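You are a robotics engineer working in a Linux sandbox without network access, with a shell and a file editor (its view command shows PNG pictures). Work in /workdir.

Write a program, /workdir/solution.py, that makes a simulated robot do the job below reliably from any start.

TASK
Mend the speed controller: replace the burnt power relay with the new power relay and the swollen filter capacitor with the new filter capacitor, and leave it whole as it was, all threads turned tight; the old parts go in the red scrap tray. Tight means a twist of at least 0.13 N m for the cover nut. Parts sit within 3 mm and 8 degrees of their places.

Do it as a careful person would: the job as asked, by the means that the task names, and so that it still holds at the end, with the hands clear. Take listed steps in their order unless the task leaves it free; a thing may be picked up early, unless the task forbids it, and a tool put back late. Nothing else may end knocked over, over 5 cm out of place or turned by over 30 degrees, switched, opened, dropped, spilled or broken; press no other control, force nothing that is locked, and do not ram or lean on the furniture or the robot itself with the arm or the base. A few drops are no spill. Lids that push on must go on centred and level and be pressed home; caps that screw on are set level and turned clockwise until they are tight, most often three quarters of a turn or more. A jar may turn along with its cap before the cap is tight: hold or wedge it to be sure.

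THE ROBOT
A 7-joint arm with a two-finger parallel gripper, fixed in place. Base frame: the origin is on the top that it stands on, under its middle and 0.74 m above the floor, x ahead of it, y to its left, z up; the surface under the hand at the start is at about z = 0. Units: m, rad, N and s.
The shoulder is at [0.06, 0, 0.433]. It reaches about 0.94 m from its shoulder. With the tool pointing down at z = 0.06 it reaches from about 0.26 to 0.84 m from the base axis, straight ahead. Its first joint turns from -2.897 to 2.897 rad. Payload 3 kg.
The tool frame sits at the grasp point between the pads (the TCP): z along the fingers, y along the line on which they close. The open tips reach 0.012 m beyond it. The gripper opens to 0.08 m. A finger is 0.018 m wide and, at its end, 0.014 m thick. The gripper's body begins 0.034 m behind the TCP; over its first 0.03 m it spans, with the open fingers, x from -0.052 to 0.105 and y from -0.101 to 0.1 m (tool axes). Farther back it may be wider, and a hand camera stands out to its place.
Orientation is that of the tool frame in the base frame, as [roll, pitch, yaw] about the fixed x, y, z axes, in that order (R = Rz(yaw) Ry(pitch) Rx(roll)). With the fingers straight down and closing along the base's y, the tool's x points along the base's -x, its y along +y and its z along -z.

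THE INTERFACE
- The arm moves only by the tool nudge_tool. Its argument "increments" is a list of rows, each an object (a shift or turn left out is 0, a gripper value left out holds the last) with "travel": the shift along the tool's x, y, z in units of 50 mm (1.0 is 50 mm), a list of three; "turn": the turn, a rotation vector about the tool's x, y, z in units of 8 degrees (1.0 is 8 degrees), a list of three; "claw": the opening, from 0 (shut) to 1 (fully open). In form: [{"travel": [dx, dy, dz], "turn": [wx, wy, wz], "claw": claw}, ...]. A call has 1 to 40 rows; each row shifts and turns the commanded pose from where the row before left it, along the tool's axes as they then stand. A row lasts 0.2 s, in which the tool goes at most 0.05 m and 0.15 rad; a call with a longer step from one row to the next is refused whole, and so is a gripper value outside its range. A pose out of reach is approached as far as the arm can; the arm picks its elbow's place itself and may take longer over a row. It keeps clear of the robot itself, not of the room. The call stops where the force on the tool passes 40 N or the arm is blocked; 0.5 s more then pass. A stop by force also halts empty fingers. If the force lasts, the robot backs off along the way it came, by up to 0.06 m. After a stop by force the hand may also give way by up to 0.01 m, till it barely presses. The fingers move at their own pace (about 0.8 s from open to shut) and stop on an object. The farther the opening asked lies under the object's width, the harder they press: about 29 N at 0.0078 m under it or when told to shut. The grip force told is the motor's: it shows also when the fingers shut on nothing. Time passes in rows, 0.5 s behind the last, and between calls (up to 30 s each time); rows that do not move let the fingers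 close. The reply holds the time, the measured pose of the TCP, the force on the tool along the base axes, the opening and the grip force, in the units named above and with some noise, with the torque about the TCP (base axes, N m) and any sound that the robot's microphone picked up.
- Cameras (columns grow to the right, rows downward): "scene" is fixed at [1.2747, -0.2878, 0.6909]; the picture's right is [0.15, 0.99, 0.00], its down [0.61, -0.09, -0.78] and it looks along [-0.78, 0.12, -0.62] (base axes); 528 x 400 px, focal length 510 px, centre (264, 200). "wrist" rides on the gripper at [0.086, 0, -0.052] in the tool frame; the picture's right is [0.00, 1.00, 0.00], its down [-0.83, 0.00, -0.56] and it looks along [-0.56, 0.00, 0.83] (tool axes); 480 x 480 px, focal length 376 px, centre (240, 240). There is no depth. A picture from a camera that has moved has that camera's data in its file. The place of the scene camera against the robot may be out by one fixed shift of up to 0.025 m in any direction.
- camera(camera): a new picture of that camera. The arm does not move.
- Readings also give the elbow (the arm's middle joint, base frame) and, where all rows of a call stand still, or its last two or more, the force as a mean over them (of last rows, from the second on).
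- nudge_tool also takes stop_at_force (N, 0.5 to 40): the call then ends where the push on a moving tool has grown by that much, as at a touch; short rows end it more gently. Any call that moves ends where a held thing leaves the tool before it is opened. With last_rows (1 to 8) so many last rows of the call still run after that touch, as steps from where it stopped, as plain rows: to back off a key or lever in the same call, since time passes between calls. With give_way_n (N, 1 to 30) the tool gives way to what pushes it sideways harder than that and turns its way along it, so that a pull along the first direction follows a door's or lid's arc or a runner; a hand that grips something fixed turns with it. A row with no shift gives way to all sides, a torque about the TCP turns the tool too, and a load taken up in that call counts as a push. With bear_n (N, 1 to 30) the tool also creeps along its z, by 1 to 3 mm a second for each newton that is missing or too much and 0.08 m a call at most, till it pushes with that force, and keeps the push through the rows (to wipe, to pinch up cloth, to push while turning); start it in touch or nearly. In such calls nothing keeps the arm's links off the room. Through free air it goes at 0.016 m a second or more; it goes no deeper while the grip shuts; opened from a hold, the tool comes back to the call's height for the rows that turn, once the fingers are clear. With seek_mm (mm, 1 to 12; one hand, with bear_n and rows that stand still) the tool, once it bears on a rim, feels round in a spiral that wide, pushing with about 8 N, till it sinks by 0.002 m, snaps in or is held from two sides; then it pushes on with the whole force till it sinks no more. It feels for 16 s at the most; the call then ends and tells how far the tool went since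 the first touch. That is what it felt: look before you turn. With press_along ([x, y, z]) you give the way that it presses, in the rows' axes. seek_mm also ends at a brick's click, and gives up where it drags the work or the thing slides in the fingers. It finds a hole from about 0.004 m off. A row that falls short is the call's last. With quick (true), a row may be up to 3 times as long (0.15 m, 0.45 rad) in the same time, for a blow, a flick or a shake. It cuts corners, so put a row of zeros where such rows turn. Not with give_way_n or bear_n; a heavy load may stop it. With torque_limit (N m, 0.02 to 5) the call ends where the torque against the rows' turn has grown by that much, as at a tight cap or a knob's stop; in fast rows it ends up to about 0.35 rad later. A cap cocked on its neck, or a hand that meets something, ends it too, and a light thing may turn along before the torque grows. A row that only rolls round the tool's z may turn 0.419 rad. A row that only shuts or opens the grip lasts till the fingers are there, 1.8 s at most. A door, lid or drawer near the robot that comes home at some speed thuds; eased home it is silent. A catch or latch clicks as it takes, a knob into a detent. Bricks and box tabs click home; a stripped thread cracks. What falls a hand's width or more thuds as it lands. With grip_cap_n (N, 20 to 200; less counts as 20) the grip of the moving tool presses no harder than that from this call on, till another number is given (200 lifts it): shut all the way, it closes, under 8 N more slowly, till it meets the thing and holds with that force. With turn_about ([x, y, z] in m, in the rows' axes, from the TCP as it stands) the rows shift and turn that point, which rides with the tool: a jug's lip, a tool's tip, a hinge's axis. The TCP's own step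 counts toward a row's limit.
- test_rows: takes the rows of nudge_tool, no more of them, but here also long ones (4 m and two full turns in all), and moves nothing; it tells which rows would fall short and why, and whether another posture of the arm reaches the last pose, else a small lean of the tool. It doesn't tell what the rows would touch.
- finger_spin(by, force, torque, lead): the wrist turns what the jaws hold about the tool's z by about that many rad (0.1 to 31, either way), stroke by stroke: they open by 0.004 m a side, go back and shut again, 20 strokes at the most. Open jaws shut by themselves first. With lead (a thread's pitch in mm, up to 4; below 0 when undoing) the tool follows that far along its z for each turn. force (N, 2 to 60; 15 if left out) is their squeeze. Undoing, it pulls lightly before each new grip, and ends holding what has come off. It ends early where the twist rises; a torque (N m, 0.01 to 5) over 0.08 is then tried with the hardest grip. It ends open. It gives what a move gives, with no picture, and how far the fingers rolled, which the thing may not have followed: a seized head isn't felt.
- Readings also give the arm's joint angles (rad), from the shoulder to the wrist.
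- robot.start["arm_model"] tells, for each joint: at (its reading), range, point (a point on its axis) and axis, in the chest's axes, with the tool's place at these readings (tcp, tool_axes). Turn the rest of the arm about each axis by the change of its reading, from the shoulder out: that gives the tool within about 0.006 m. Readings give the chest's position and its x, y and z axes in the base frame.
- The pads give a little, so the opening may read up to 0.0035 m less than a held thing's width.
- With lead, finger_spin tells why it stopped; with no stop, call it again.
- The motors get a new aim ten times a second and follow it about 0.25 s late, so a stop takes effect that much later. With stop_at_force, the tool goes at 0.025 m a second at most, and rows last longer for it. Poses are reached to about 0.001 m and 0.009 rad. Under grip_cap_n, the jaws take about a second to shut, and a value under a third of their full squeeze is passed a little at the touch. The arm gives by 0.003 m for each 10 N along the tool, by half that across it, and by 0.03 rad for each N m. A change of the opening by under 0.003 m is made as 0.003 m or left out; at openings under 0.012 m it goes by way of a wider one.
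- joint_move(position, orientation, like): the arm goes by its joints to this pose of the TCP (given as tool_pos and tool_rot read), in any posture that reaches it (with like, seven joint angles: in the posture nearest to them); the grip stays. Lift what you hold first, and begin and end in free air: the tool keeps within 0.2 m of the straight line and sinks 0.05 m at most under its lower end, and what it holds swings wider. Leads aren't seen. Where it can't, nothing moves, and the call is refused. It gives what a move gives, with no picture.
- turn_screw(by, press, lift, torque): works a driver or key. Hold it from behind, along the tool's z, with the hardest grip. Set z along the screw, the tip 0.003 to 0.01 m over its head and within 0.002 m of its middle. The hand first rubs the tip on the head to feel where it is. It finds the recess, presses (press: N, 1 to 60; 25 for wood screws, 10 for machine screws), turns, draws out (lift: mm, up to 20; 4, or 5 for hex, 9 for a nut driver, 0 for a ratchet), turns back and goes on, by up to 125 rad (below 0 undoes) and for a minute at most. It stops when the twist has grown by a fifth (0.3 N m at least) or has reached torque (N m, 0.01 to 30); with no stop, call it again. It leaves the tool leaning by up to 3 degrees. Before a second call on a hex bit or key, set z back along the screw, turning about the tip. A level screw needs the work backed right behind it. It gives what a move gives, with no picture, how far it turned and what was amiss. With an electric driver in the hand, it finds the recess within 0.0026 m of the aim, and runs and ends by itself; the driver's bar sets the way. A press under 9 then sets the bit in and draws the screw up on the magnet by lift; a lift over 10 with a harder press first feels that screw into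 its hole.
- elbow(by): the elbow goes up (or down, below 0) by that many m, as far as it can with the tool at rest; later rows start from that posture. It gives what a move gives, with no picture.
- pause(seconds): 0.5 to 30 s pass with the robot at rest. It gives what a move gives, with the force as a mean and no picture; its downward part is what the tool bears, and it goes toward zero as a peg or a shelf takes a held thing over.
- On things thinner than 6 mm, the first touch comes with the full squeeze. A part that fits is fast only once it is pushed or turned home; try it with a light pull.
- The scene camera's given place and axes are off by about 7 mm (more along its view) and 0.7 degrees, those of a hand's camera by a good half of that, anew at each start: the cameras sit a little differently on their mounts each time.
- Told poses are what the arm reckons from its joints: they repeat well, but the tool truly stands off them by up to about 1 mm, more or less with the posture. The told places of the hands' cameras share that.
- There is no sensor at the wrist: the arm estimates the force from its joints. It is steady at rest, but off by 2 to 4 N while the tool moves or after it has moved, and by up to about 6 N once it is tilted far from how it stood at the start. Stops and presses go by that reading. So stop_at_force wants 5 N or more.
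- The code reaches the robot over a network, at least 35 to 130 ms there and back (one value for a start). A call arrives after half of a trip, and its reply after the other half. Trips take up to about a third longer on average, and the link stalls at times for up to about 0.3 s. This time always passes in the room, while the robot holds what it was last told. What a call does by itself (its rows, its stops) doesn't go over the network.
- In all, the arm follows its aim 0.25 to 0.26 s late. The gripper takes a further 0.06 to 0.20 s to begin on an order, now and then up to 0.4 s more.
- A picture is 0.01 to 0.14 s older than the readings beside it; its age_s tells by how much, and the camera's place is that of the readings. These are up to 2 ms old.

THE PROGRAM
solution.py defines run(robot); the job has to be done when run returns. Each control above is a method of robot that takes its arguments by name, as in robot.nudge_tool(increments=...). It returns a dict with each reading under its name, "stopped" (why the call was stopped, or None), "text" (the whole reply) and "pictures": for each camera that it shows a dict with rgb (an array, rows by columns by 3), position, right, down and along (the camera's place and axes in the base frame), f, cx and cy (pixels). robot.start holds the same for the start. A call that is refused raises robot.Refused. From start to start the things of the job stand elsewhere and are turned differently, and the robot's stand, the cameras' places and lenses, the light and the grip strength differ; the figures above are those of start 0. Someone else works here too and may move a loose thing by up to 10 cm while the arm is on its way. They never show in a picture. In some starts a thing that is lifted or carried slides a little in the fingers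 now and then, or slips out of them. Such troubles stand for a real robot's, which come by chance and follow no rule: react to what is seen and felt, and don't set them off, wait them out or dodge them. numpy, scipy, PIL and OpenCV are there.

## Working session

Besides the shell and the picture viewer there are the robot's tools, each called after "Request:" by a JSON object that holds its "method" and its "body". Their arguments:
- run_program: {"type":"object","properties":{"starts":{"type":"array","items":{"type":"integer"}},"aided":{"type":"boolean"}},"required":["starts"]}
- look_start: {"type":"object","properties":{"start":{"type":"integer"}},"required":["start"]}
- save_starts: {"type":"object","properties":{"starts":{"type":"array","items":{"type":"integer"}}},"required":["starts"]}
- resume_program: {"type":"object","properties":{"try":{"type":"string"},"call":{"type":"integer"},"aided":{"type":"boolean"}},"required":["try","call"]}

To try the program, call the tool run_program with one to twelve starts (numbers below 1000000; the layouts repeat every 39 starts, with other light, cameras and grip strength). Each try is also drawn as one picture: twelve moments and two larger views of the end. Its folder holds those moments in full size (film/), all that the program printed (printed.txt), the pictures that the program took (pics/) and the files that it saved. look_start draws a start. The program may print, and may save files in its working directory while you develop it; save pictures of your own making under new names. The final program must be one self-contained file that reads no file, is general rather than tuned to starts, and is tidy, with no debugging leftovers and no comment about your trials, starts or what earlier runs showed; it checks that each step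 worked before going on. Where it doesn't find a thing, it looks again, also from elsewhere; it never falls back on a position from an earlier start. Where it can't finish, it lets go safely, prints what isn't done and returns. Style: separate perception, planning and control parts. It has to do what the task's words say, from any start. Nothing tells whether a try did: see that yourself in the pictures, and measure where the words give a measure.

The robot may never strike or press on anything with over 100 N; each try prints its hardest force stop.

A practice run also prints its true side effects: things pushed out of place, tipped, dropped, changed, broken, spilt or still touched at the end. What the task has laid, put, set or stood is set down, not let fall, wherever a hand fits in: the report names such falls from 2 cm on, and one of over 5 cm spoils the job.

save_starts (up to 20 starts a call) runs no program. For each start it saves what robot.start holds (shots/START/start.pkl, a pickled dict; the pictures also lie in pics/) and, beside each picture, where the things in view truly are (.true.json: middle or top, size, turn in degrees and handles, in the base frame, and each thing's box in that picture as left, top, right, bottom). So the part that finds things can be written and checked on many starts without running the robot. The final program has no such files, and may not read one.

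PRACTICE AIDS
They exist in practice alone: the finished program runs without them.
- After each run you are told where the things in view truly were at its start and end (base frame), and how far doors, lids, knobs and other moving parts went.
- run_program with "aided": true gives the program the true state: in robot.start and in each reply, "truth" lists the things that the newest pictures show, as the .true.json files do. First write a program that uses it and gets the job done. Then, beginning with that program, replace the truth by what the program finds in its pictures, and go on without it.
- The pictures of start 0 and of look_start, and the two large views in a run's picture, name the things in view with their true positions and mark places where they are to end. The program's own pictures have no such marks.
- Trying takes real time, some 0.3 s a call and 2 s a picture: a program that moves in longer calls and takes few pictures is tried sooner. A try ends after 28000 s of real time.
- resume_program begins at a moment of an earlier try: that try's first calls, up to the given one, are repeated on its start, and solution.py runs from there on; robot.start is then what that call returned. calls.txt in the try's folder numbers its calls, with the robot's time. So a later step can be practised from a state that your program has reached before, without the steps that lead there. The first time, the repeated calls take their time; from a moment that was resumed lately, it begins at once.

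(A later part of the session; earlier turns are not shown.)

```bash
cd /workdir && cat src/20_see.py src/22_find.py
```

```text
# ------------------------------------------------------------------------------------------------
# Perception
# ------------------------------------------------------------------------------------------------

def ramp(value, start, end):
    return np.clip((value - start) / (end - start), 0, 1)


def sample(image, pixels):
    """The image between its pixels, at a table of places."""
    pixels = pixels.astype(np.float32)
    return cv2.remap(image, pixels[..., 0], pixels[..., 1], cv2.INTER_LINEAR, borderValue=0)


def colour_cast(pictures):
    """The tint of a camera and the light, judged by the things that are nearly grey."""
    pixels = np.vstack([picture["rgb"][::4, ::4].reshape(-1, 3) for picture in pictures]).astype(float)
    pixels = pixels[(pixels.max(axis=1) < 250) & (pixels.mean(axis=1) > np.percentile(pixels.mean(axis=1), 60))]
    cast = np.ones(3)
    for limit in (0.2, 0.12, 0.08):
        grey = pixels[1 - (pixels / cast).min(axis=1) / (pixels / cast).max(axis=1) < limit]
        if len(grey) > 50:
            cast = np.median(grey / grey.mean(axis=1, keepdims=True), axis=0)
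    return cast


class View:
    """One picture and the place of its camera."""

    def __init__(self, picture, cast, correction=np.eye(4)):
        self.told = frame(picture["position"], turn(turn_vector(
            np.c_[picture["right"], picture["down"], picture["along"]])))
        self.pose = self.told @ correction
        self.focal = picture["f"]
        self.centre = np.array([picture["cx"], picture["cy"]]) - 0.5
        self.rgb = (picture["rgb"] / cast).astype(np.float32)
        self.blind = np.zeros(self.rgb.shape[:2], np.uint8)
        self.tints = {}

    @property
    def eye(self):
        return self.pose[:3, 3]

    def project(self, points):
        local = (np.asarray(points) - self.eye) @ self.pose[:3, :3]
        return np.clip(self.centre + self.focal * local[..., :2] / np.maximum(local[..., 2:], 1e-4), -5e3, 5e3)

    def scale(self, point):
        """Pixels to a metre at a point."""
        return self.focal / max(0.03, (point - self.eye) @ self.pose[:3, 2])

    def shade(self, mask, points):
        """Fill in what a convex body with these points covers."""
        points = points[(points - self.eye) @ self.pose[:3, 2] > 0.01]
        if len(points) > 2:
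            cv2.fillConvexPoly(mask, cv2.convexHull(np.int32(self.project(points).round())), 1)

    def tint(self, colour):
        """How much each pixel has of a colour, from 0 to 1."""
        if colour not in self.tints:
            self.tints[colour] = np.float32(self._tint(colour))
        return self.tints[colour]

    def _tint(self, colour):
        if colour.startswith("not "):
            return 1 - self.tint(colour[4:])
        smooth = cv2.GaussianBlur(self.rgb, (0, 0), 0.7)
        red, green, blue = smooth.transpose(2, 0, 1)
        top = smooth.max(axis=2) + 6
        strength = (top - 6 - smooth.min(axis=2)) / top
        warmth = (green - blue) / np.maximum(red - blue, 1)
        if colour == "red":
            return ramp((red - np.maximum(green, blue)) / top, 0.16, 0.32) * ramp(warmth, 0.3, 0.2)
        if colour == "orange":
            return ramp((red - blue) / top, 0.27, 0.42) * ramp(warmth, 0.2, 0.3) * ramp(warmth, 0.78, 0.68)
        if colour == "blue":
            return ramp((blue - np.maximum(green, red)) / top, 0.2, 0.31)
        if colour == "slate":
            return (ramp((blue - red) / top, 0.07, 0.15) * ramp((blue - green) / top, -0.02, 0.02)
                    * ramp(blue - red, 4, 9))
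        if colour == "green":
            return ramp((green - np.maximum(red, blue)) / top, 0.04, 0.12)
        around = cv2.dilate(cv2.blur(top, (7, 7)), np.ones((41, 41), np.uint8))
        return ramp(top / around, 0.5, 0.36) * ramp(strength, 0.4, 0.28)

    def clear(self, blocks, colour=None, point=None):
        """Where the picture can tell about a thing of that colour at that point: 1, else 0.

        Left out are the fingers, things of the same colour and things that stand in front.
        """
        mask = self.blind.copy()
        for block in blocks:
            alike = block.colour is not None and block.colour in (colour, "any")
            if alike or (point is not None and block.may_hide(self.eye, point) and block.distance(point) > 0):
                self.shade(mask, block.edge_points())
        mask[[0, -1]] = mask[:, [0, -1]] = 1
        return 1 - np.float32(cv2.dilate(mask, np.ones((5, 5), np.uint8)))


def trace(view, clear, solid, colour, pose, reach):
    """Find the border of a coloured patch in a picture, within reach (in pixels) of the model.

    Gives points of the model, the outward direction of the border there, where it was found,
    and the number of places that were tried.
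    """
    ends = solid.border(carry(inverse(pose), view.eye), colour)
    along = np.diff(view.project(carry(pose, ends)), axis=1)[:, 0]
    lengths = np.linalg.norm(along, axis=1) + 1e-9
    total = lengths.sum()
    if total < 6:
        return np.zeros((0, 3)), np.zeros((0, 2)), np.zeros((0, 2)), 0
    places = np.arange(1, total, max(2.0, total / 160))
    edge = np.searchsorted(np.cumsum(lengths), places)
    share = ((np.cumsum(lengths)[edge] - places) / lengths[edge])[:, None]
    points = ends[edge, 0] * share + ends[edge, 1] * (1 - share)
    outward = along[edge, ::-1] * [-1, 1] / lengths[edge, None]
    expected = view.project(carry(pose, points))

    offsets = np.arange(-np.ceil(reach) - 2, np.ceil(reach) + 2.1, 0.5)
    line = expected[:, None] + offsets[:, None] * outward[:, None]
    sums = np.cumsum(sample(view.tint(colour), line), axis=1)
    drop = (sums[:, 4:-4] - sums[:, :-8] - sums[:, 8:] + sums[:, 4:-4]) / 4
    best = np.argmax(drop - 0.35 * np.abs(offsets[4:-4] + 0.25) / reach, axis=1)
    found = expected + (offsets[4:-4][best, None] + 0.25) * outward
    tried = sample(clear, expected[None])[0] > 0.99
    good = tried & (drop[np.arange(len(best)), best] > 0.35) & (sample(clear, found[None])[0] > 0.99)

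    across = sample(view.rgb, found[:, None] + np.arange(-2, 2.1, 0.5)[:, None] * outward[:, None])
    contrast = across[:, 0] - across[:, -1]
    inner = ((across - across[:, -1:]) * contrast[:, None]).sum(axis=2) / ((contrast ** 2).sum(axis=1)[:, None] + 1)
    found += np.clip(0.5 * np.clip(inner, 0, 1).sum(axis=1) - 2.25, -1, 1)[:, None] * outward
    return points[good], outward[good], found[good], tried.sum()


# How far a fit may shift (m) and turn (rad) a thing along and about x, y and z.
ON_THE_LEVEL = np.array([0.02, 0.02, 1e-5, 1e-4, 1e-4, 0.4])
ANY_WAY = np.array([0.02, 0.02, 0.003, 0.1, 0.1, 0.4])
IN_THE_JAWS = np.array([0.003, 0.0004, 0.002, 0.01, 0.05, 0.01])


class Study:
    """Measures one kind of thing near a point in some views."""

    def __init__(self, views, kind, point, blocks=()):
        self.kind = kind
        self.sights = [(view, view.clear(blocks, kind.colour, point)) for view in views]

    def traces(self, pose, reach):
        """For each view and mark, the view and what `trace` gives; the reach is in metres."""
        return [(view, *trace(view, clear, solid, colour, pose, np.clip(reach * view.scale(pose[:3, 3]), 2, 40)))
                for view, clear in self.sights for solid, colour in self.kind.marks]

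    def fit(self, start, freedom, reaches=(0.006, 0.003, 0.0015, 0.0008)):
        """The pose near the start at which the model's borders lie on those in the pictures."""
        change = np.zeros(6)
        for reach in reaches:
            traces = [each for each in self.traces(nudged(start, change), reach) if len(each[1])]
            for _ in range(3):
                pose = nudged(start, change)
                normal, right = np.diag(freedom ** -2.0), -change / freedom ** 2
                for view, points, outward, found, _ in traces:
                    placed = carry(pose, points)
                    local = (placed - view.eye) @ view.pose[:3, :3]
                    miss = ((found - view.project(placed)) * outward).sum(axis=1)
                    slope = np.c_[outward, -(outward * local[:, :2]).sum(axis=1) / local[:, 2]]
                    slope = view.focal * slope / local[:, 2:] @ view.pose[:3, :3].T
                    slope = np.c_[slope, np.cross(placed - pose[:3, 3], slope)]
                    usual = max(0.7, 0.4 * reach * view.scale(pose[:3, 3]))
                    weighted = slope.T * 0.25 / (1 + (miss / usual) ** 2)
                    normal, right = normal + weighted @ slope, right + weighted @ miss
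                change = change + np.linalg.solve(normal, right)
        return nudged(start, change)

    def likeness(self, pose):
        """How well the thing, drawn at that pose, matches the pictures: 1 at best.

        Also gives the largest share of it that shows in one of them.
        """
        common, either, showing = 0.0, 1e-9, 0.0
        for view, clear in self.sights:
            margin = 0.004 * view.scale(pose[:3, 3])
            outline = view.project(carry(pose, np.vstack([solid.corners for solid, _ in self.kind.marks])))
            low = np.maximum(outline.min(axis=0) - margin, 0).astype(int)
            high = np.minimum(outline.max(axis=0) + margin, clear.shape[::-1]).astype(int)
            if (high - low < 4).any():
                continue
            window = slice(low[1], high[1]), slice(low[0], high[0])
            drawn = self._draw(view, pose, low, high)
            weight = clear[window] * (1 - drawn.get("vague", 0))
            weight *= cv2.distanceTransform(np.uint8(sum(drawn.values()) == 0), cv2.DIST_L2, 3) < margin
            body, tint = drawn.get(self.kind.colour, 0), view.tint(self.kind.colour)[window]
            common += (np.minimum(body, tint) * weight).sum()
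            either += (np.maximum(body, tint) * weight).sum()
            if "black" in drawn:
                common += 0.5 * (drawn["black"] * (2 * view.tint("black")[window] - 1) * weight).sum()
            area = cv2.contourArea(cv2.convexHull(np.float32(outline)))
            showing = max(showing, (sum(drawn.values()) * clear[window]).sum() / (area + 1))
        return common / either, showing

    def _draw(self, view, pose, low, high):
        """For each colour, the pixels of a window where the thing shows in it."""
        canvas, names = np.zeros((high - low)[::-1], np.uint8), [self.kind.colour]
        eye = carry(inverse(pose), view.eye)
        for solid, _ in self.kind.marks:
            pixels = np.int32((view.project(carry(pose, solid.corners)) - low) * 16)
            for face in np.nonzero(solid.showing(eye))[0]:
                if solid.colours[face] not in names:
                    names.append(solid.colours[face])
                cv2.fillConvexPoly(canvas, pixels[solid.faces[face]], names.index(solid.colours[face]) + 1, shift=4)
        return {name: np.float32(canvas == index + 1) for index, name in enumerate(names)}


class Chart:
    """A level grid on which pictures are laid out as if seen from straight above."""

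    def __init__(self, pose, x_range, y_range, step):
        self.pose, self.step = pose, step
        self.x, self.y = np.meshgrid(np.arange(*x_range, step), np.arange(*y_range, step))
        self.points = carry(pose, np.dstack([self.x, self.y, np.zeros_like(self.x)]))

    def lay_out(self, views, colour, height, blocks=()):
        """The colour's share at that height in each view, and where each view tells it."""
        pixels = [view.project(self.points + height * Z) for view in views]
        told = np.array([sample(view.clear(blocks, colour), each) for view, each in zip(views, pixels)])
        return np.array([sample(view.tint(colour), each) for view, each in zip(views, pixels)]) * told, told

    def read(self, layer, points):
        """The values of a layer at a table of points in the base frame."""
        local = carry(inverse(self.pose), points)[..., :2]
        return sample(layer, (local - (self.x[0, 0], self.y[0, 0])) / self.step)

    def search(self, views, pattern, height, radius, yaws=(0.0,), blocks=(), count=3):
        """The level poses where a pattern matches best, with their scores, best first.

        The pattern gives, for arrays of x and y, a list of (colour, weight, region).
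        """
        span = np.arange(-int(radius / self.step), int(radius / self.step) + 1) * self.step
        x, y = np.meshgrid(span, span)
        layers, scores = {}, []
        for yaw in yaws:
            score = 0
            for colour, weight, region in pattern(x * np.cos(yaw) + y * np.sin(yaw), y * np.cos(yaw) - x * np.sin(yaw)):
                if colour not in layers:
                    shares, told = self.lay_out(views, colour, height, blocks)
                    layers[colour] = shares.sum(axis=0) / np.maximum(told.sum(axis=0), 1)
                score = score + weight * cv2.filter2D(layers[colour], -1, np.float32(region / region.sum()))
            scores.append(score)
        best, which = np.max(scores, axis=0), np.argmax(scores, axis=0)
        peaks = []
        for _ in range(count):
            cell = np.unravel_index(np.argmax(best), best.shape)
            peaks.append((best[cell], level(self.points[cell] + height * Z, yaw_of(self.pose) + yaws[which[cell]])))
            best[np.hypot(self.x - self.x[cell], self.y - self.y[cell]) < 0.8 * radius] = -9
        return peaks


def within(x, y, half_x, half_y):
    return (np.abs(x) < half_x) & (np.abs(y) < half_y)


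def cover_pattern(x, y):
    top, fan = within(x, y, 0.078, 0.05), within(x, y, 0.016, 0.016)
    return [("slate", 1.0, top & ~within(x, y, 0.026, 0.026)), ("slate", -0.5, fan),
            ("slate", -0.7, within(x, y, 0.1, 0.072) & ~within(x, y, 0.085, 0.057))]


def closed_pattern(x, y):
    nuts = [np.hypot(x - at, y) < 0.01 for at in (STUD_X, -STUD_X)]
    top = within(x, y, 0.078, 0.05) & ~within(x, y, 0.026, 0.026) & (np.hypot(np.abs(x) - STUD_X, y) > 0.02)
    return [("slate", 0.5, top), ("red", -1.0, top), ("slate", -0.2, within(x, y, 0.016, 0.016)),
            ("red", 0.3, nuts[0]), ("red", 0.3, nuts[1])]


def tray_pattern(x, y):
    inside = within(x, y, 0.063, 0.048)
    return [("red", 1.0, inside), ("red", -1.0, within(x, y, 0.08, 0.065) & ~inside)]


def spot_pattern(colour):
    def pattern(x, y):
        radius = np.hypot(x, y)
        return [(colour, 1.0, radius < 0.012), (colour, -1.0, (radius > 0.021) & (radius < 0.028))]
    return pattern


HALF_TURN = np.arange(0, 180, 6) * DEG


def find_controller(views):
    """Likely poses of the bench frame, best first; its x points towards the robot's side."""
    chart = Chart(np.eye(4), (-0.3, 1.1), (-1.0, 1.0), 0.005)
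    benches = []
    for score, pose in chart.search(views, closed_pattern, 0.082, 0.1, HALF_TURN):
        if score > 0.75:
            away = pose[:2, 0] @ pose[:2, 3] > 0
            benches.append(level((*pose[:2, 3], 0), yaw_of(pose) + away * np.pi))
    return benches


def calibrate(views, bench):
    """The error of the hand camera's mount and the bench frame, from views of the closed cover."""
    def unpack(values):
        return nudged(np.eye(4), values[:6]), nudged(cover, np.r_[values[6:8], 0, 0, 0, values[8]])

    def misses(values):
        correction, pose = unpack(values)
        for view in views:
            view.pose = view.told @ correction
        return np.concatenate([((found - view.project(carry(pose, points))) * outward).sum(axis=1)
                               for view, points, outward, found, _ in traces] + [2 * values / spread])

    cover = bench @ frame((0, 0, COVER_SEAT))
    spread = np.array([0.006, 0.006, 0.01] + [0.01] * 3 + [0.05, 0.05, 0.5])
    traces, values = [], np.zeros(9)
    for view in views:
        study = Study([view], CLOSED_COVER, cover[:3, 3])
        pose = study.fit(cover, ON_THE_LEVEL + [0, 0, 0.01, 0.005, 0.005, 0], (0.016, 0.012, 0.008, 0.005, 0.003, 0.0015))
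        traces += study.traces(pose, 0.0015)
    for _ in range(3):
        values = least_squares(misses, values, loss="soft_l1", f_scale=0.5, x_scale=spread).x
        misses(values)
        traces = Study(views, CLOSED_COVER, cover[:3, 3]).traces(unpack(values)[1], 0.0012)
    matched = (np.abs(misses(values)[:-9]) < 1.5).sum() / max(1, sum(each[-1] for each in traces))
    correction, pose = unpack(values)
    return correction, level((*pose[:2, 3], 0), yaw_of(pose)), matched


def bench_chart(bench, step):
    return Chart(bench, (-0.46, 0.5), (-0.25, 0.3), step)


def map_table(views, bench):
    """A chart of the bench, where the green table lies bare on it, and the leaflet's pose or None."""
    chart = bench_chart(bench, 0.003)
    shares, told = chart.lay_out(views, "green", 0.0)
    bare, seen = shares.max(axis=0), told.max(axis=0)
    along, across = np.meshgrid(np.linspace(-0.18, 0.18, 60), np.linspace(-0.012, 0.012, 8))
    strip = np.dstack([along, across, 0 * along])
    best, leaflet = 0.3, None
    for y, yaw in itertools.product(np.arange(0.12, 0.27, 0.003), np.arange(-20, 21) * DEG):
        foot = bench @ level((0, y, 0), yaw)
        points = carry(foot, strip)
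        green, known = chart.read(bare, points), chart.read(seen, points).min(axis=0) > 0.9
        contrast = (green[:4].mean(axis=0) - green[4:].mean(axis=0)) @ known / max(known.sum(), 25)
        if contrast > best:
            best, leaflet = contrast, foot @ frame(rotation=turn(-LEAFLET_LEAN * X))
    return chart, bare, leaflet


def lay_flat(kind, pose, floor):
    """The nearest pose in which the thing lies flat on a floor of that height."""
    axes = pose[:3, :3]
    if kind.is_round and abs(axes[2, 2]) < 0.7:
        rotation = least_turn(axes[:, 2], unit(axes[:, 2] * [1, 1, 0])) @ axes
    else:
        index = np.argmax(np.abs(axes[2])) if not kind.is_round else 2
        rotation = least_turn(axes[:, index] * np.sign(axes[2, index]), Z) @ axes
    flat = frame(pose[:3, 3], rotation)
    flat[2, 3] = floor + kind.extent(flat)
    return flat


def measure(study, start, world):
    """Fit a loose thing, flat on its floor unless the pictures say otherwise; also its likeness."""
    kind = study.kind
    free = study.fit(start, ANY_WAY, (0.007, 0.004, 0.002, 0.001))
    flat = lay_flat(kind, free, world.floor_under(free[:3, 3]) if kind is not TRAY else free[2, 3] - kind.half[2])
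    distance, angle = gap(free, flat)
    if distance < 0.003 and angle < 6 * DEG:
        free = study.fit(flat, ON_THE_LEVEL, (0.002, 0.001))
    return free, *study.likeness(free)


def look_for(thing, views, world, near=None, floor=None):
    """The pose of a loose thing in these views, or None.

    With `near`, only the ground round that point is searched; with `floor`, that height.
    """
    kind, blocks = thing.kind, world.obstacles(but=[thing])
    height = (JIG_TOP if floor is None else floor) + kind.half[2]
    chart = bench_chart(world.bench, 0.003) if near is None else Chart(
        level((*near[:2], 0)), (-0.05, 0.05), (-0.05, 0.05), 0.002)
    if kind in (COVER, TRAY):
        pattern = cover_pattern if kind is COVER else tray_pattern
        chart = bench_chart(world.bench, 0.004)
        peaks = chart.search(views, pattern, height + kind.half[2], 0.12, HALF_TURN, blocks, count=2)
        guesses = [[shifted(pose, -kind.half[2] * Z)] for score, pose in peaks if score > 0.3]
    else:
        peaks = [peak for view in views
                 for peak in chart.search([view], spot_pattern(kind.colour), height, 0.03, blocks=blocks)]
        spots = []
        for score, pose in sorted(peaks, key=lambda peak: -peak[0]):
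            if score > 0.2 and all(gap(pose, other)[0] > 0.02 for other in spots):
                spots.append(pose)
        guesses = [[lay_flat(kind, frame(spot[:3, 3], rest), world.floor_under(spot[:3, 3]) if floor is None else floor)
                    for rest in kind.rests()] for spot in spots[:3]]
    best, found = 0.6, None
    for starts in guesses:
        middle = starts[0][:3, 3]
        seeing = [view for view in views if (np.abs(view.project(middle) - view.centre) < view.centre + 20).all()]
        study = Study(seeing, kind, middle, blocks)
        rough = [study.fit(start, ON_THE_LEVEL, (0.008, 0.004)) for start in starts]
        for start in sorted(rough, key=lambda pose: -study.likeness(pose)[0])[:6]:
            pose, likeness, showing = measure(study, start, world)
            if likeness > best and showing > 0.4:
                best, found = likeness, pose
    return found
```

```bash
cd /workdir && cat src/30_kin.py src/32_plan.py src/40_arm.py; cat dev/mk.sh dev/collect.py dev/data.py
```

```text
# ------------------------------------------------------------------------------------------------
# Planning
# ------------------------------------------------------------------------------------------------

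class Kinematics:
    """The arm's joints, for many postures at once."""

    LIMIT_MARGIN = 0.08
    STRAIGHTEST_ELBOW = 0.72

    def __init__(self, start):
        model = start["arm_model"]
        chest = frame(start["chest position"], np.array(start["chest axes"]).T)
        self.rest = np.array(model["at"])
        self.low, self.high = np.array(model["range"]).T + np.array([[1], [-1]]) * self.LIMIT_MARGIN
        self.low[3] = self.STRAIGHTEST_ELBOW
        self.points = carry(chest, model["point"])
        self.axes = unit(np.array(model["axis"]) @ chest[:3, :3].T)
        self.tool = chest @ frame(model["tcp"], turn(turn_vector(np.array(model["tool_axes"]).T)))
        self.cross = np.array([np.cross(np.eye(3), axis) for axis in self.axes])

    def forward(self, postures):
        """The tool poses, and a point on each joint's axis and its direction."""
        count = len(postures)
        change = (postures - self.rest)[:, :, None, None]
        turns = np.eye(3) + np.sin(change) * self.cross + (1 - np.cos(change)) * (self.cross @ self.cross)
        rotation, offset = np.tile(np.eye(3), (count, 1, 1)), np.zeros((count, 3))
        points, axes = np.zeros((2, count, 7, 3))
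        for joint in range(7):
            points[:, joint] = rotation @ self.points[joint] + offset
            axes[:, joint] = rotation @ self.axes[joint]
            rotation = rotation @ turns[:, joint]
            offset = points[:, joint] - rotation @ self.points[joint]
        poses = np.tile(np.eye(4), (count, 1, 1))
        poses[:, :3, :3] = rotation @ self.tool[:3, :3]
        poses[:, :3, 3] = rotation @ self.tool[:3, 3] + offset
        return poses, points, axes

    def solve(self, poses, seed=None):
        """Postures with the elbow up for these tool poses, and whether each one gets there."""
        poses = np.asarray(poses)
        postures = self._guess(poses) if seed is None else np.broadcast_to(seed, (len(poses), 7))
        for sweep in range(36):
            postures = np.clip(postures, self.low, self.high)
            reached, points, axes = self.forward(postures)
            twist = Rotation.from_matrix(poses[:, :3, :3] @ reached[:, :3, :3].transpose(0, 2, 1))
            error = np.hstack([poses[:, :3, 3] - reached[:, :3, 3], 0.3 * twist.as_rotvec()])
            lever = np.cross(axes, reached[:, None, :3, 3] - points)
            transposed = np.concatenate([lever, 0.3 * axes], axis=2)
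            jacobian = transposed.transpose(0, 2, 1)
            wish = np.maximum(0, self.low + 0.25 - postures) - np.maximum(0, postures - self.high + 0.25)
            wish[:, 3] = 0
            wish[:, 2] -= 0.4 * postures[:, 2]
            wish *= sweep < 26
            left = error[:, :, None] - jacobian @ wish[:, :, None]
            step = wish + (transposed @ np.linalg.solve(jacobian @ transposed + 1e-4 * np.eye(6), left))[..., 0]
            postures = postures + step / np.maximum(1, np.abs(step).max(axis=1, keepdims=True) / 0.4)
        postures = np.clip(postures, self.low, self.high)
        return postures, (np.linalg.norm(error, axis=1) < 4e-4) & (np.abs(postures[:, 2]) < 0.8)

    def _guess(self, poses):
        bearing = np.arctan2(poses[:, 1, 3], poses[:, 0, 3] - self.points[0, 0])
        heading = np.arctan2(-poses[:, 0, 1], poses[:, 1, 1])
        middle = (self.low[6] + self.high[6]) / 2
        postures = np.tile([0, 0.7, 0, 1.8, 0, 0.7, 0], (len(poses), 1))
        postures[:, 0] = bearing
        postures[:, 6] = (bearing - heading - middle + np.pi) % (2 * np.pi) - np.pi + middle
        return postures

    def strain(self, postures):
        """How awkward the postures are: 0 well inside all limits, about 1 at a limit."""
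        room = np.minimum(postures - self.low, self.high - postures)
        return (np.maximum(0, 1 - room / 0.35) ** 2).sum(axis=1) + 0.3 * np.abs(postures[:, 2])


def skin(near, far, spacing):
    """Points on the walls and ends of a prism between two four-cornered faces."""
    near, far = np.array(near, float), np.array(far, float)
    counts = [2 + int(np.linalg.norm(edge) / spacing) for edge in
              (near[1] - near[0], near[3] - near[0], far[0] - near[0])]
    a, b, c = (part.reshape(-1, 1) for part in np.meshgrid(*(np.linspace(0, 1, n) for n in counts)))
    ends = [(1 - b) * ((1 - a) * face[0] + a * face[1]) + b * ((1 - a) * face[3] + a * face[2])
            for face in (near, far)]
    return ((1 - c) * ends[0] + c * ends[1])[((a % 1 == 0) | (b % 1 == 0) | (c % 1 == 0))[:, 0]]


def slab(z, x_range, y_range):
    (x0, x1), (y0, y1) = x_range, y_range
    return [(x0, y0, z), (x1, y0, z), (x1, y1, z), (x0, y1, z)]


CAMERA_CORNERS = [(0.094, -0.049), (0.106, -0.067), (0.087, -0.081), (0.074, -0.062)]
HAND_BODY = np.vstack([
    skin(slab(-0.034, (-0.02, 0.02), (-0.1, 0.1)), slab(-0.06, (-0.025, 0.025), (-0.101, 0.101)), 0.009),
    skin(slab(-0.075, (-0.028, 0.028), (-0.1, 0.1)), slab(-0.105, (-0.032, 0.032), (-0.1, 0.1)), 0.02),
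    skin(slab(-0.044, (-0.052, -0.029), (-0.016, 0.016)), slab(-0.08, (-0.052, -0.029), (-0.016, 0.016)), 0.01),
    skin([(x, -0.013, z) for x, z in CAMERA_CORNERS], [(x, 0.013, z) for x, z in CAMERA_CORNERS], 0.009),
    skin(slab(-0.07, (0.07, 0.08), (-0.008, 0.008)), slab(-0.095, (0.03, 0.04), (-0.008, 0.008)), 0.012),
    skin(slab(-0.12, (-0.04, 0.04), (-0.09, 0.04)), slab(-0.17, (-0.04, 0.04), (-0.09, 0.04)), 0.025),
])


def finger_points(opening):
    """Points on both fingers in the tool frame."""
    inner = opening / 2
    finger = skin(slab(0.012, (-0.009, 0.009), (inner, inner + 0.014)),
                  slab(-0.034, (-0.011, 0.011), (inner, inner + 0.026)), 0.008)
    return np.vstack([finger, finger * [1, -1, 1]])


def nearest(points, blocks, sight=0.03):
    """For each set of points, the least distance to any block, up to the range of sight."""
    least = np.full(points.shape[:-1], sight)
    for block in blocks:
        low = points[..., 2] < block.top + sight
        least[low] = np.minimum(least[low], block.distance(points[low]))
    return least.min(axis=-1)


def carry_each(poses, points):
    return points @ poses[:, :3, :3].transpose(0, 2, 1) + poses[:, None, :3, 3]


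class Planner:
    """Chooses poses of the hand that the arm reaches and that keep clear of all things."""

    def __init__(self, kinematics, world):
        self.kinematics, self.world = kinematics, world

    def arm_room(self, postures, blocks):
        """The clearance of the wrist and the forearm, taken as a chain of balls."""
        poses, joints, _ = self.kinematics.forward(postures)
        flange = poses[:, :3, 3] - 0.21 * poses[:, :3, 2]
        balls = [(flange, 0.065), (flange - 0.045 * poses[:, :3, 2], 0.055), (joints[:, 4], 0.075)]
        balls += [(joints[:, 4] + share * (joints[:, 3] - joints[:, 4]), 0.11) for share in (0.2, 0.45)]
        return np.min([nearest(middle[:, None], blocks, radius + 0.03) - radius for middle, radius in balls], axis=0)

    def room(self, poses, postures, opening, but=()):
        """The clearance of the hand and the arm in each pose.

        The finger tips may come close to the ground; they only have to stay above it.
        """
        ground, blocks = self.world.ground(), self.world.obstacles(but)
        fingers = carry_each(poses, finger_points(opening))
        return np.min([nearest(carry_each(poses, HAND_BODY), ground + blocks),
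                       nearest(fingers, blocks) + 0.002,
                       np.where(nearest(fingers, ground) > 0.001, 0.03, -1),
                       self.arm_room(postures, ground + blocks)], axis=0)

    def rate(self, poses, opening, but=(), least=0.004, hover=0.0):
        """A cost for each pose, endless where the hand cannot be, and the postures."""
        poses = np.asarray(poses)
        postures, good = self.kinematics.solve(poses)
        if hover and good.any():
            above = poses[good]
            above[:, 2, 3] += hover
            good[good] = self.kinematics.solve(above, postures[good])[1]
        cost = np.full(len(poses), np.inf)
        if good.any():
            room = self.room(poses[good], postures[good], opening, but)
            tight = np.maximum(0, 1 - (room - least) / 0.016) ** 2
            cost[good] = np.where(room >= least, 2 * tight + self.kinematics.strain(postures[good]), np.inf)
        return cost, postures

    def viewpoint(self, target, distance, posture, mount, tilts=(0, 17, 34), unlike=(), lift=0.1):
        """A pose of the hand from which its camera sees the target well, or None.

        The target shows a little above the middle of the picture. Directions of view near
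        those in `unlike` are avoided.
        """
        sight = unit(mount[:3, 2] - lift * mount[:3, 1])
        poses, costs = [], []
        for heading, tilt, reach in itertools.product(np.arange(0, 360, 20), tilts, (1, 1.25, 1.6)):
            axes = hand_axes(heading * DEG, tilt * DEG)
            way = axes @ sight
            poses.append(frame(target - reach * distance * way - axes @ mount[:3, 3], axes))
            alike = sum(max(0, 1 - np.arccos(min(1, way @ other)) / (40 * DEG)) for other in unlike)
            costs.append(3 * (reach - 1) + 8 * alike + 1.5 * (1 + way[2]))
        poses = np.array(poses)
        cost, postures = self.rate(poses, 0.08, least=0.02)
        cost += costs + 0.4 * np.abs(postures - posture).max(axis=1)
        around = target + 0.012 * np.array([X, -X, Y, -Y])
        blocks = [block for block in self.world.obstacles() if block.distance(target) > 0.012]
        for index in np.nonzero(np.isfinite(cost))[0]:
            eye = carry(poses[index], mount[:3, 3])
            cost[index] += 5 * np.any([block.hides(eye, around) for block in blocks], axis=0).mean()
        return poses[np.argmin(cost)] if np.isfinite(cost.min()) else None

    def sweep_room(self, start, end, opening):
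        """The least clearance of the hand and its load while the joints run from start to end."""
        steps = 6 + int(np.abs(end - start).max() / 0.05)
        postures = np.linspace(start, end, steps)
        poses = self.kinematics.forward(postures)[0]
        room = self.room(poses, postures, opening)
        load = self.world.held()
        if load:
            x, y, z = load.kind.half
            points = carry(load.in_hand, skin(slab(-z, (-x, x), (-y, y)), slab(z, (-x, x), (-y, y)), 0.01))
            room = np.minimum(room, nearest(carry_each(poses, points), self.world.ground() + self.world.obstacles()))
        return room.min() - min(0.012, room[0] - 0.002, room[-1] - 0.002)

    def route(self, posture, goal, opening):
        """Poses and postures by which the joints take the hand to the goal, as low as is safe."""
        start = self.kinematics.forward(posture[None])[0][0]
        (end,), (good,) = self.kinematics.solve([goal])
        if not good:
            raise Setback("a pose is out of reach")
        if self.sweep_room(posture, end, opening) >= 0:
            return [(goal, end)]
        lower = min(start[2, 3], goal[2, 3])
        for height in lower + np.array([0.025, 0.05, 0.075, 0.1, 0.14, 0.19, 0.25, 0.32]):
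            legs = [(shifted(pose, (height - pose[2, 3]) * Z), seed)
                    for pose, seed in ((start, posture), (goal, end)) if pose[2, 3] < height - 0.005]
            postures, good = self.kinematics.solve([pose for pose, _ in legs], [seed for _, seed in legs])
            chain = [posture, *postures, end]
            if good.all() and all(self.sweep_room(a, b, opening) >= 0 for a, b in zip(chain, chain[1:])):
                return list(zip([pose for pose, _ in legs] + [goal], chain[1:]))
        raise Setback("there is no free way for the arm")


# ------------------------------------------------------------------------------------------------
# Control
# ------------------------------------------------------------------------------------------------

class Arm:
    """Moves the hand and keeps its latest readings."""

    FULL_OPENING = 0.08

    def __init__(self, robot):
        self.robot = robot
        self.sounds = ""
        self.note(robot.start)

    def note(self, reply):
        self.pose = frame(reply["tool_pos"], Rotation.from_euler("xyz", reply["tool_rot"]).as_matrix())
        self.posture = np.array(reply["joint angles"])
        self.opening = reply["opening"]
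        self.force = np.array(reply.get("mean force", reply["wrist_force"]))
        self.torque = np.array(reply["ft_torque"])
        self.sounds += str(reply.get("heard", ""))
        self.stopped = reply["stopped"]

    @staticmethod
    def rows(poses):
        """The rows that lead from each pose to the next."""
        steps = [inverse(start) @ end for start, end in zip(poses, poses[1:])]
        return [{"travel": (step[:3, 3] / 0.05).tolist(), "turn": (turn_vector(step[:3, :3]) / (8 * DEG)).tolist()}
                for step in steps]

    def send(self, rows, **options):
        """Run the rows; tell whether they ran to their end."""
        for first in range(0, len(rows), 40):
            try:
                self.note(self.robot.nudge_tool(increments=rows[first:first + 40], **options))
            except self.robot.Refused as refusal:
                raise Setback(f"a move was refused ({refusal})")
            if self.stopped:
                return False
        return True

    def glide(self, goal, speed=0.15, rest=0, **options):
        """Go straight to the goal; tell whether nothing stopped the hand."""
        distance, angle = gap(self.pose, goal)
        count = 1 + int(max(distance / (0.2 * speed), angle / 0.12))
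        whole = np.r_[goal[:3, 3] - self.pose[:3, 3], turn_vector(goal[:3, :3] @ self.pose[:3, :3].T)]
        path = [nudged(self.pose, share * whole) for share in np.linspace(0, 1, count + 1)]
        return self.send(self.rows(path) + [{}] * rest, **options)

    def settle(self, goal, tolerance=0.0002):
        """Bring the hand exactly to a pose close by, in free air."""
        for _ in range(4):
            distance, angle = gap(self.pose, goal)
            if distance < tolerance and angle < 0.004:
                return
            if not self.glide(goal, speed=0.08, rest=2):
                raise Setback("the hand met something")
        if gap(self.pose, goal)[0] > 0.002:
            raise Setback("the hand falls short of its aim")

    def swing(self, goal, posture):
        """Go to the goal by the joints."""
        try:
            self.note(self.robot.joint_move(
                position=goal[:3, 3].tolist(), like=posture.tolist(),
                orientation=Rotation.from_matrix(goal[:3, :3]).as_euler("xyz").tolist()))
        except self.robot.Refused as refusal:
            raise Setback(f"a move was refused ({refusal})")
        if self.stopped:
            raise Setback(f"the arm was stopped on its way ({self.stopped})")

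    def claw(self, opening):
        self.send([{"claw": min(1.0, opening / self.FULL_OPENING)}])

    def rest(self, rows=3):
        self.send([{}] * rows)

    def picture(self, camera):
        return self.robot.camera(camera=camera)["pictures"][camera]


#!/bin/bash
# mk.sh [tail]: build dev/sol.py (pure) and solution.py (pure + tail)
cd /workdir; cat src/[0-9]*.py > dev/sol.py; cat dev/sol.py $1 > solution.py; python3 -m pyflakes dev/sol.py 2>/dev/null | head

import pickle,os
def run(robot):
    np.set_printoptions(precision=4,suppress=True,linewidth=160)
    T={}
    for t in robot.start['truth']: T.setdefault(t['name'],t)
    w=World(); arm=Arm(robot); kin=Kinematics(robot.start); pl=Planner(kin,w)
    c=T['vented cover']; w.assume_closed(level((*c['centre'][:2],0),c['yaw']*DEG))
    pic=robot.start['pictures']['wrist']
    mount=inverse(arm.pose)@frame(pic['position'],np.c_[pic['right'],pic['down'],pic['along']])
    data=[]
    def go(p):
        for pose,q in pl.route(arm.posture,p,0.08): arm.swing(pose,q)
        e=gap(arm.pose,p); print('go',p[:3,3],round(e[0]*1000,2),round(e[1],4),np.abs(arm.posture-q).max().round(3),arm.posture.round(2))
    def snap(tag,cam='wrist'):
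        r=robot.camera(camera=cam); data.append(dict(tag=tag,pic=r['pictures'][cam],tool=arm.pose,truth=r['truth'],opening=arm.opening))
    data.append(dict(tag='scene0',pic=robot.start['pictures']['scene'],tool=arm.pose,truth=robot.start['truth'],opening=0.08))
    arm.glide(shifted(arm.pose,max(0,0.36-arm.pose[2,3])*Z))
    b=np.arctan2(w.bench[1,3],w.bench[0,3]-0.06)
    for x in (0.28,0.04,-0.15):
        p=pl.viewpoint(carry(w.bench,(x,-0.03,0.01)),0.40,arm.posture,mount,tilts=(17,26,34)); go(p); snap('over')
    for q7,off,z in ((-3.1,(0,0),0.17),(-1.55,(0,0),0.17),(0,(0,0),0.17),(1.55,(0,0),0.17),(0.3,(0.06,-0.03),0.21)):
        go(frame(carry(w.bench,(*off,z)),hand_axes(b-q7))); snap('cal')
    snap('scene','scene')
    for n in ('new power relay','new filter capacitor'):
        un=[]
        for k in range(3):
            t=[t for t in data[-1]['truth'] if t['name']==n]
            if t: T[n]=t[0]
            if n not in T: break
            p=pl.viewpoint(np.array(T[n]['centre']),0.19,arm.posture,mount,unlike=un)
            if p is None: print('no view'); break
            un.append((p@mount)[:3,2]); go(p); snap(n)
    for k in range(3):
        g=nudged(arm.pose,np.r_[np.random.randn(3)*0.006+[0,0,0.01],0,0,0.02])
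        for j in range(3):
            arm.glide(g,speed=0.08,rest=2); print('settle',j,(arm.pose[:3,3]-g[:3,3])*1000,round(gap(arm.pose,g)[1],4))
    pickle.dump(data,open('data.pkl','wb'))
import pickle,glob,numpy as np,cv2
def load(run,s): return pickle.load(open(glob.glob(f'/workdir/runs/{run:03d}_start{s}/**/data.pkl',recursive=True)[0],'rb'))
def mont(ims,cols,out='/workdir/tmp/m1.png',size=None):
    ims=[cv2.resize(i,(size,size*i.shape[0]//i.shape[1]),interpolation=cv2.INTER_AREA if size<i.shape[1] else cv2.INTER_CUBIC) if size else i for i in ims]
    h=max(i.shape[0] for i in ims); w=max(i.shape[1] for i in ims); M=np.zeros(((len(ims)+cols-1)//cols*h,cols*w,3),np.uint8)
    for k,i in enumerate(ims): M[k//cols*h:k//cols*h+i.shape[0],k%cols*w:k%cols*w+i.shape[1]]=i
    cv2.imwrite(out,M[:,:,::-1])
def overlay(view,kind,pose,im=None,col=(255,255,0),z=1):
    import sol
    if im is None: im=cv2.resize(np.uint8(np.clip(view.rgb,0,255)),None,fx=z,fy=z,interpolation=cv2.INTER_CUBIC)
    for solid,c in kind.marks:
        e=solid.border(sol.carry(sol.inverse(pose),view.eye),c)
        for a,b in (view.project(sol.carry(pose,e))+0.5)*z-0.5: cv2.line(im,np.int32(a*16),np.int32(b*16),col,1,cv2.LINE_AA,4)
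    return im
def crop(view,kind,pose,half=0.025,size=200):
    c=view.project(pose[:3,3]); r=half*view.scale(pose[:3,3]); z=max(1,int(round(size/(2*r))))
    im=overlay(view,kind,pose,z=z); P=int(r*z)+2; im=cv2.copyMakeBorder(im,P,P,P,P,0); u,v=np.clip(np.int32(c*z),0,479*z)
    return cv2.resize(im[v:v+2*P,u:u+2*P],(size,size))
```

View /workdir/start0/pics/000_scene.png

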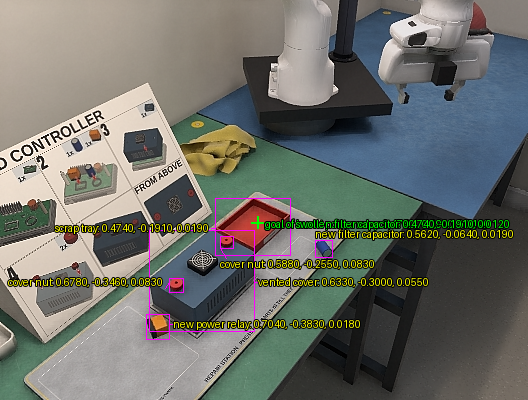

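```bash
cd /workdir && ls runs; ls runs/008*/pics runs/011*/pics runs/014*/pics | head -150; cat tmp/c.py; cat dev/mont.py
```

```text
002_start1
004_start27
005_start27
006_start27
007_start27
008_start27
009_start27
010_start27
011_start27
012_start27
013_start27
014_start27
015_start27
016_start27
017_start13
018_start13
018_start52
019_start0
019_start1
019_start10
019_start11
019_start2
019_start3
019_start4
019_start5
019_start6
019_start7
019_start8
019_start9
runs/008_start27/pics:
057_scene.json
057_scene.png
062_wrist.json
062_wrist.png
064_wrist.json
064_wrist.png
066_wrist.json
066_wrist.png
069_wrist.json
069_wrist.png
074_wrist.json
074_wrist.png
075_scene.json
075_scene.png

runs/011_start27/pics:
076_wrist.json
076_wrist.png
101_wrist.json
101_wrist.png
105_wrist.json
105_wrist.png
108_wrist.json
108_wrist.png
116_wrist.json
116_wrist.png
118_wrist.json
118_wrist.png
121_wrist.json
121_wrist.png
125_scene.json
125_scene.png
127_scene.json
127_scene.png
130_wrist.json
130_wrist.png
132_wrist.json
132_wrist.png

runs/014_start27/pics:
134_wrist.json
134_wrist.png
138_wrist.json
138_wrist.png
142_wrist.json
142_wrist.png
145_wrist.json
145_wrist.png
177_wrist.json
177_wrist.png
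180_wrist.json
180_wrist.png
181_wrist.json
181_wrist.png
184_wrist.json
184_wrist.png
189_wrist.json
189_wrist.png
193_wrist.json
193_wrist.png
213_wrist.json
213_wrist.png
216_wrist.json
216_wrist.png
import sys,json,time; sys.path.insert(0,'dev')
from data import *; from sol import *; import sol
np.set_printoptions(precision=1,suppress=True,linewidth=200)
cal=pickle.load(open('tmp/cal.pkl','rb')); ims=[]
for s in range(12):
    d=load(19,s); corr,bench,cast=cal[s]; T={t['name']:t for x in d for t in x['truth']}
    V=[View(x['pic'],cast,corr) for x in d]
    for v,x in zip(V,d):
        for side in np.split(finger_points(0.08),2): v.shade(v.blind,carry(x['tool'],side))
    w=World(); w.assume_closed(bench); t=time.time()
    w.chart,w.bare_table,w.leaflet=map_table(V[1:4],bench)
    L=inverse(bench)@w.leaflet; l=T['speed controller leaflet']; lc=carry(inverse(w.leaflet),l['centre'])
    o=f'{s} foot {L[1,3]:.3f} {yaw_of(L)/DEG:.0f}/{(l["yaw"]-yaw_of(bench)/DEG+180)%360-180:.0f} off {lc[1]*1000:.0f} '
    for th,n,vs in ((w.tray,'scrap tray',None),(w.new_relay,'new power relay',V[10:12]),(w.new_capacitor,'new filter capacitor',V[13:15])):
        th.pose=look_for(th,V[1:4],w)
        if th.pose is None: o+=f'| {n} LOST'; continue
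        lk=Study(V[1:4],th.kind,th.pose[:3,3],w.obstacles([th])).likeness(th.pose)[0]
        o+=f'| {(th.pose[:3,3]-T[n]["centre"])*1000} {lk:.2f} '
        if vs:
            p=look_for(th,vs,w,near=th.pose[:3,3]); lk=Study(vs,th.kind,p[:3,3],w.obstacles([th])).likeness(p)[0]
            o+=f'{(p[:3,3]-T[n]["centre"])*1000} {lk:.2f} d{np.degrees(np.arccos(min(1,p[:3,2]@th.pose[:3,2]))):.0f} t{np.degrees(np.arccos(p[2,2])):.0f}/{T[n]["tilt"]} '
            ims+=[crop(v,th.kind,p,size=133) for v in vs+[V[12 if vs[0] is V[10] else 15]]]
    print(o,'%.1fs'%(time.time()-t))
mont(ims,12)
import sys,cv2,numpy as np
out=sys.argv[1]; cols=int(sys.argv[2]); sc=float(sys.argv[3]); fs=sys.argv[4:]
ims=[]
for f in fs:
    im=cv2.imread(f); im=cv2.resize(im,None,fx=sc,fy=sc,interpolation=cv2.INTER_CUBIC if sc>1 else cv2.INTER_AREA)
    cv2.putText(im,f.split('/')[-1][:12],(3,14),0,0.5,(0,255,255),1); ims.append(im)
h=max(i.shape[0] for i in ims); w=max(i.shape[1] for i in ims)
rows=(len(ims)+cols-1)//cols
M=np.zeros((rows*h,cols*w,3),np.uint8)
for k,i in enumerate(ims): M[k//cols*h:k//cols*h+i.shape[0],k%cols*w:k%cols*w+i.shape[1]]=i
cv2.imwrite(out,M)
```

```bash
cd /workdir && python3 dev/mont.py tmp/m1.png 3 1 runs/008_start27/pics/06[2469]_wrist.png runs/011_start27/pics/{101,108,121,130,132}_wrist.png && python3 dev/mont.py tmp/m2.png 3 1 runs/014_start27/pics/{134,138,142,145,177,181,184,189,193}_wrist.png
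```

```text
(no output)
```

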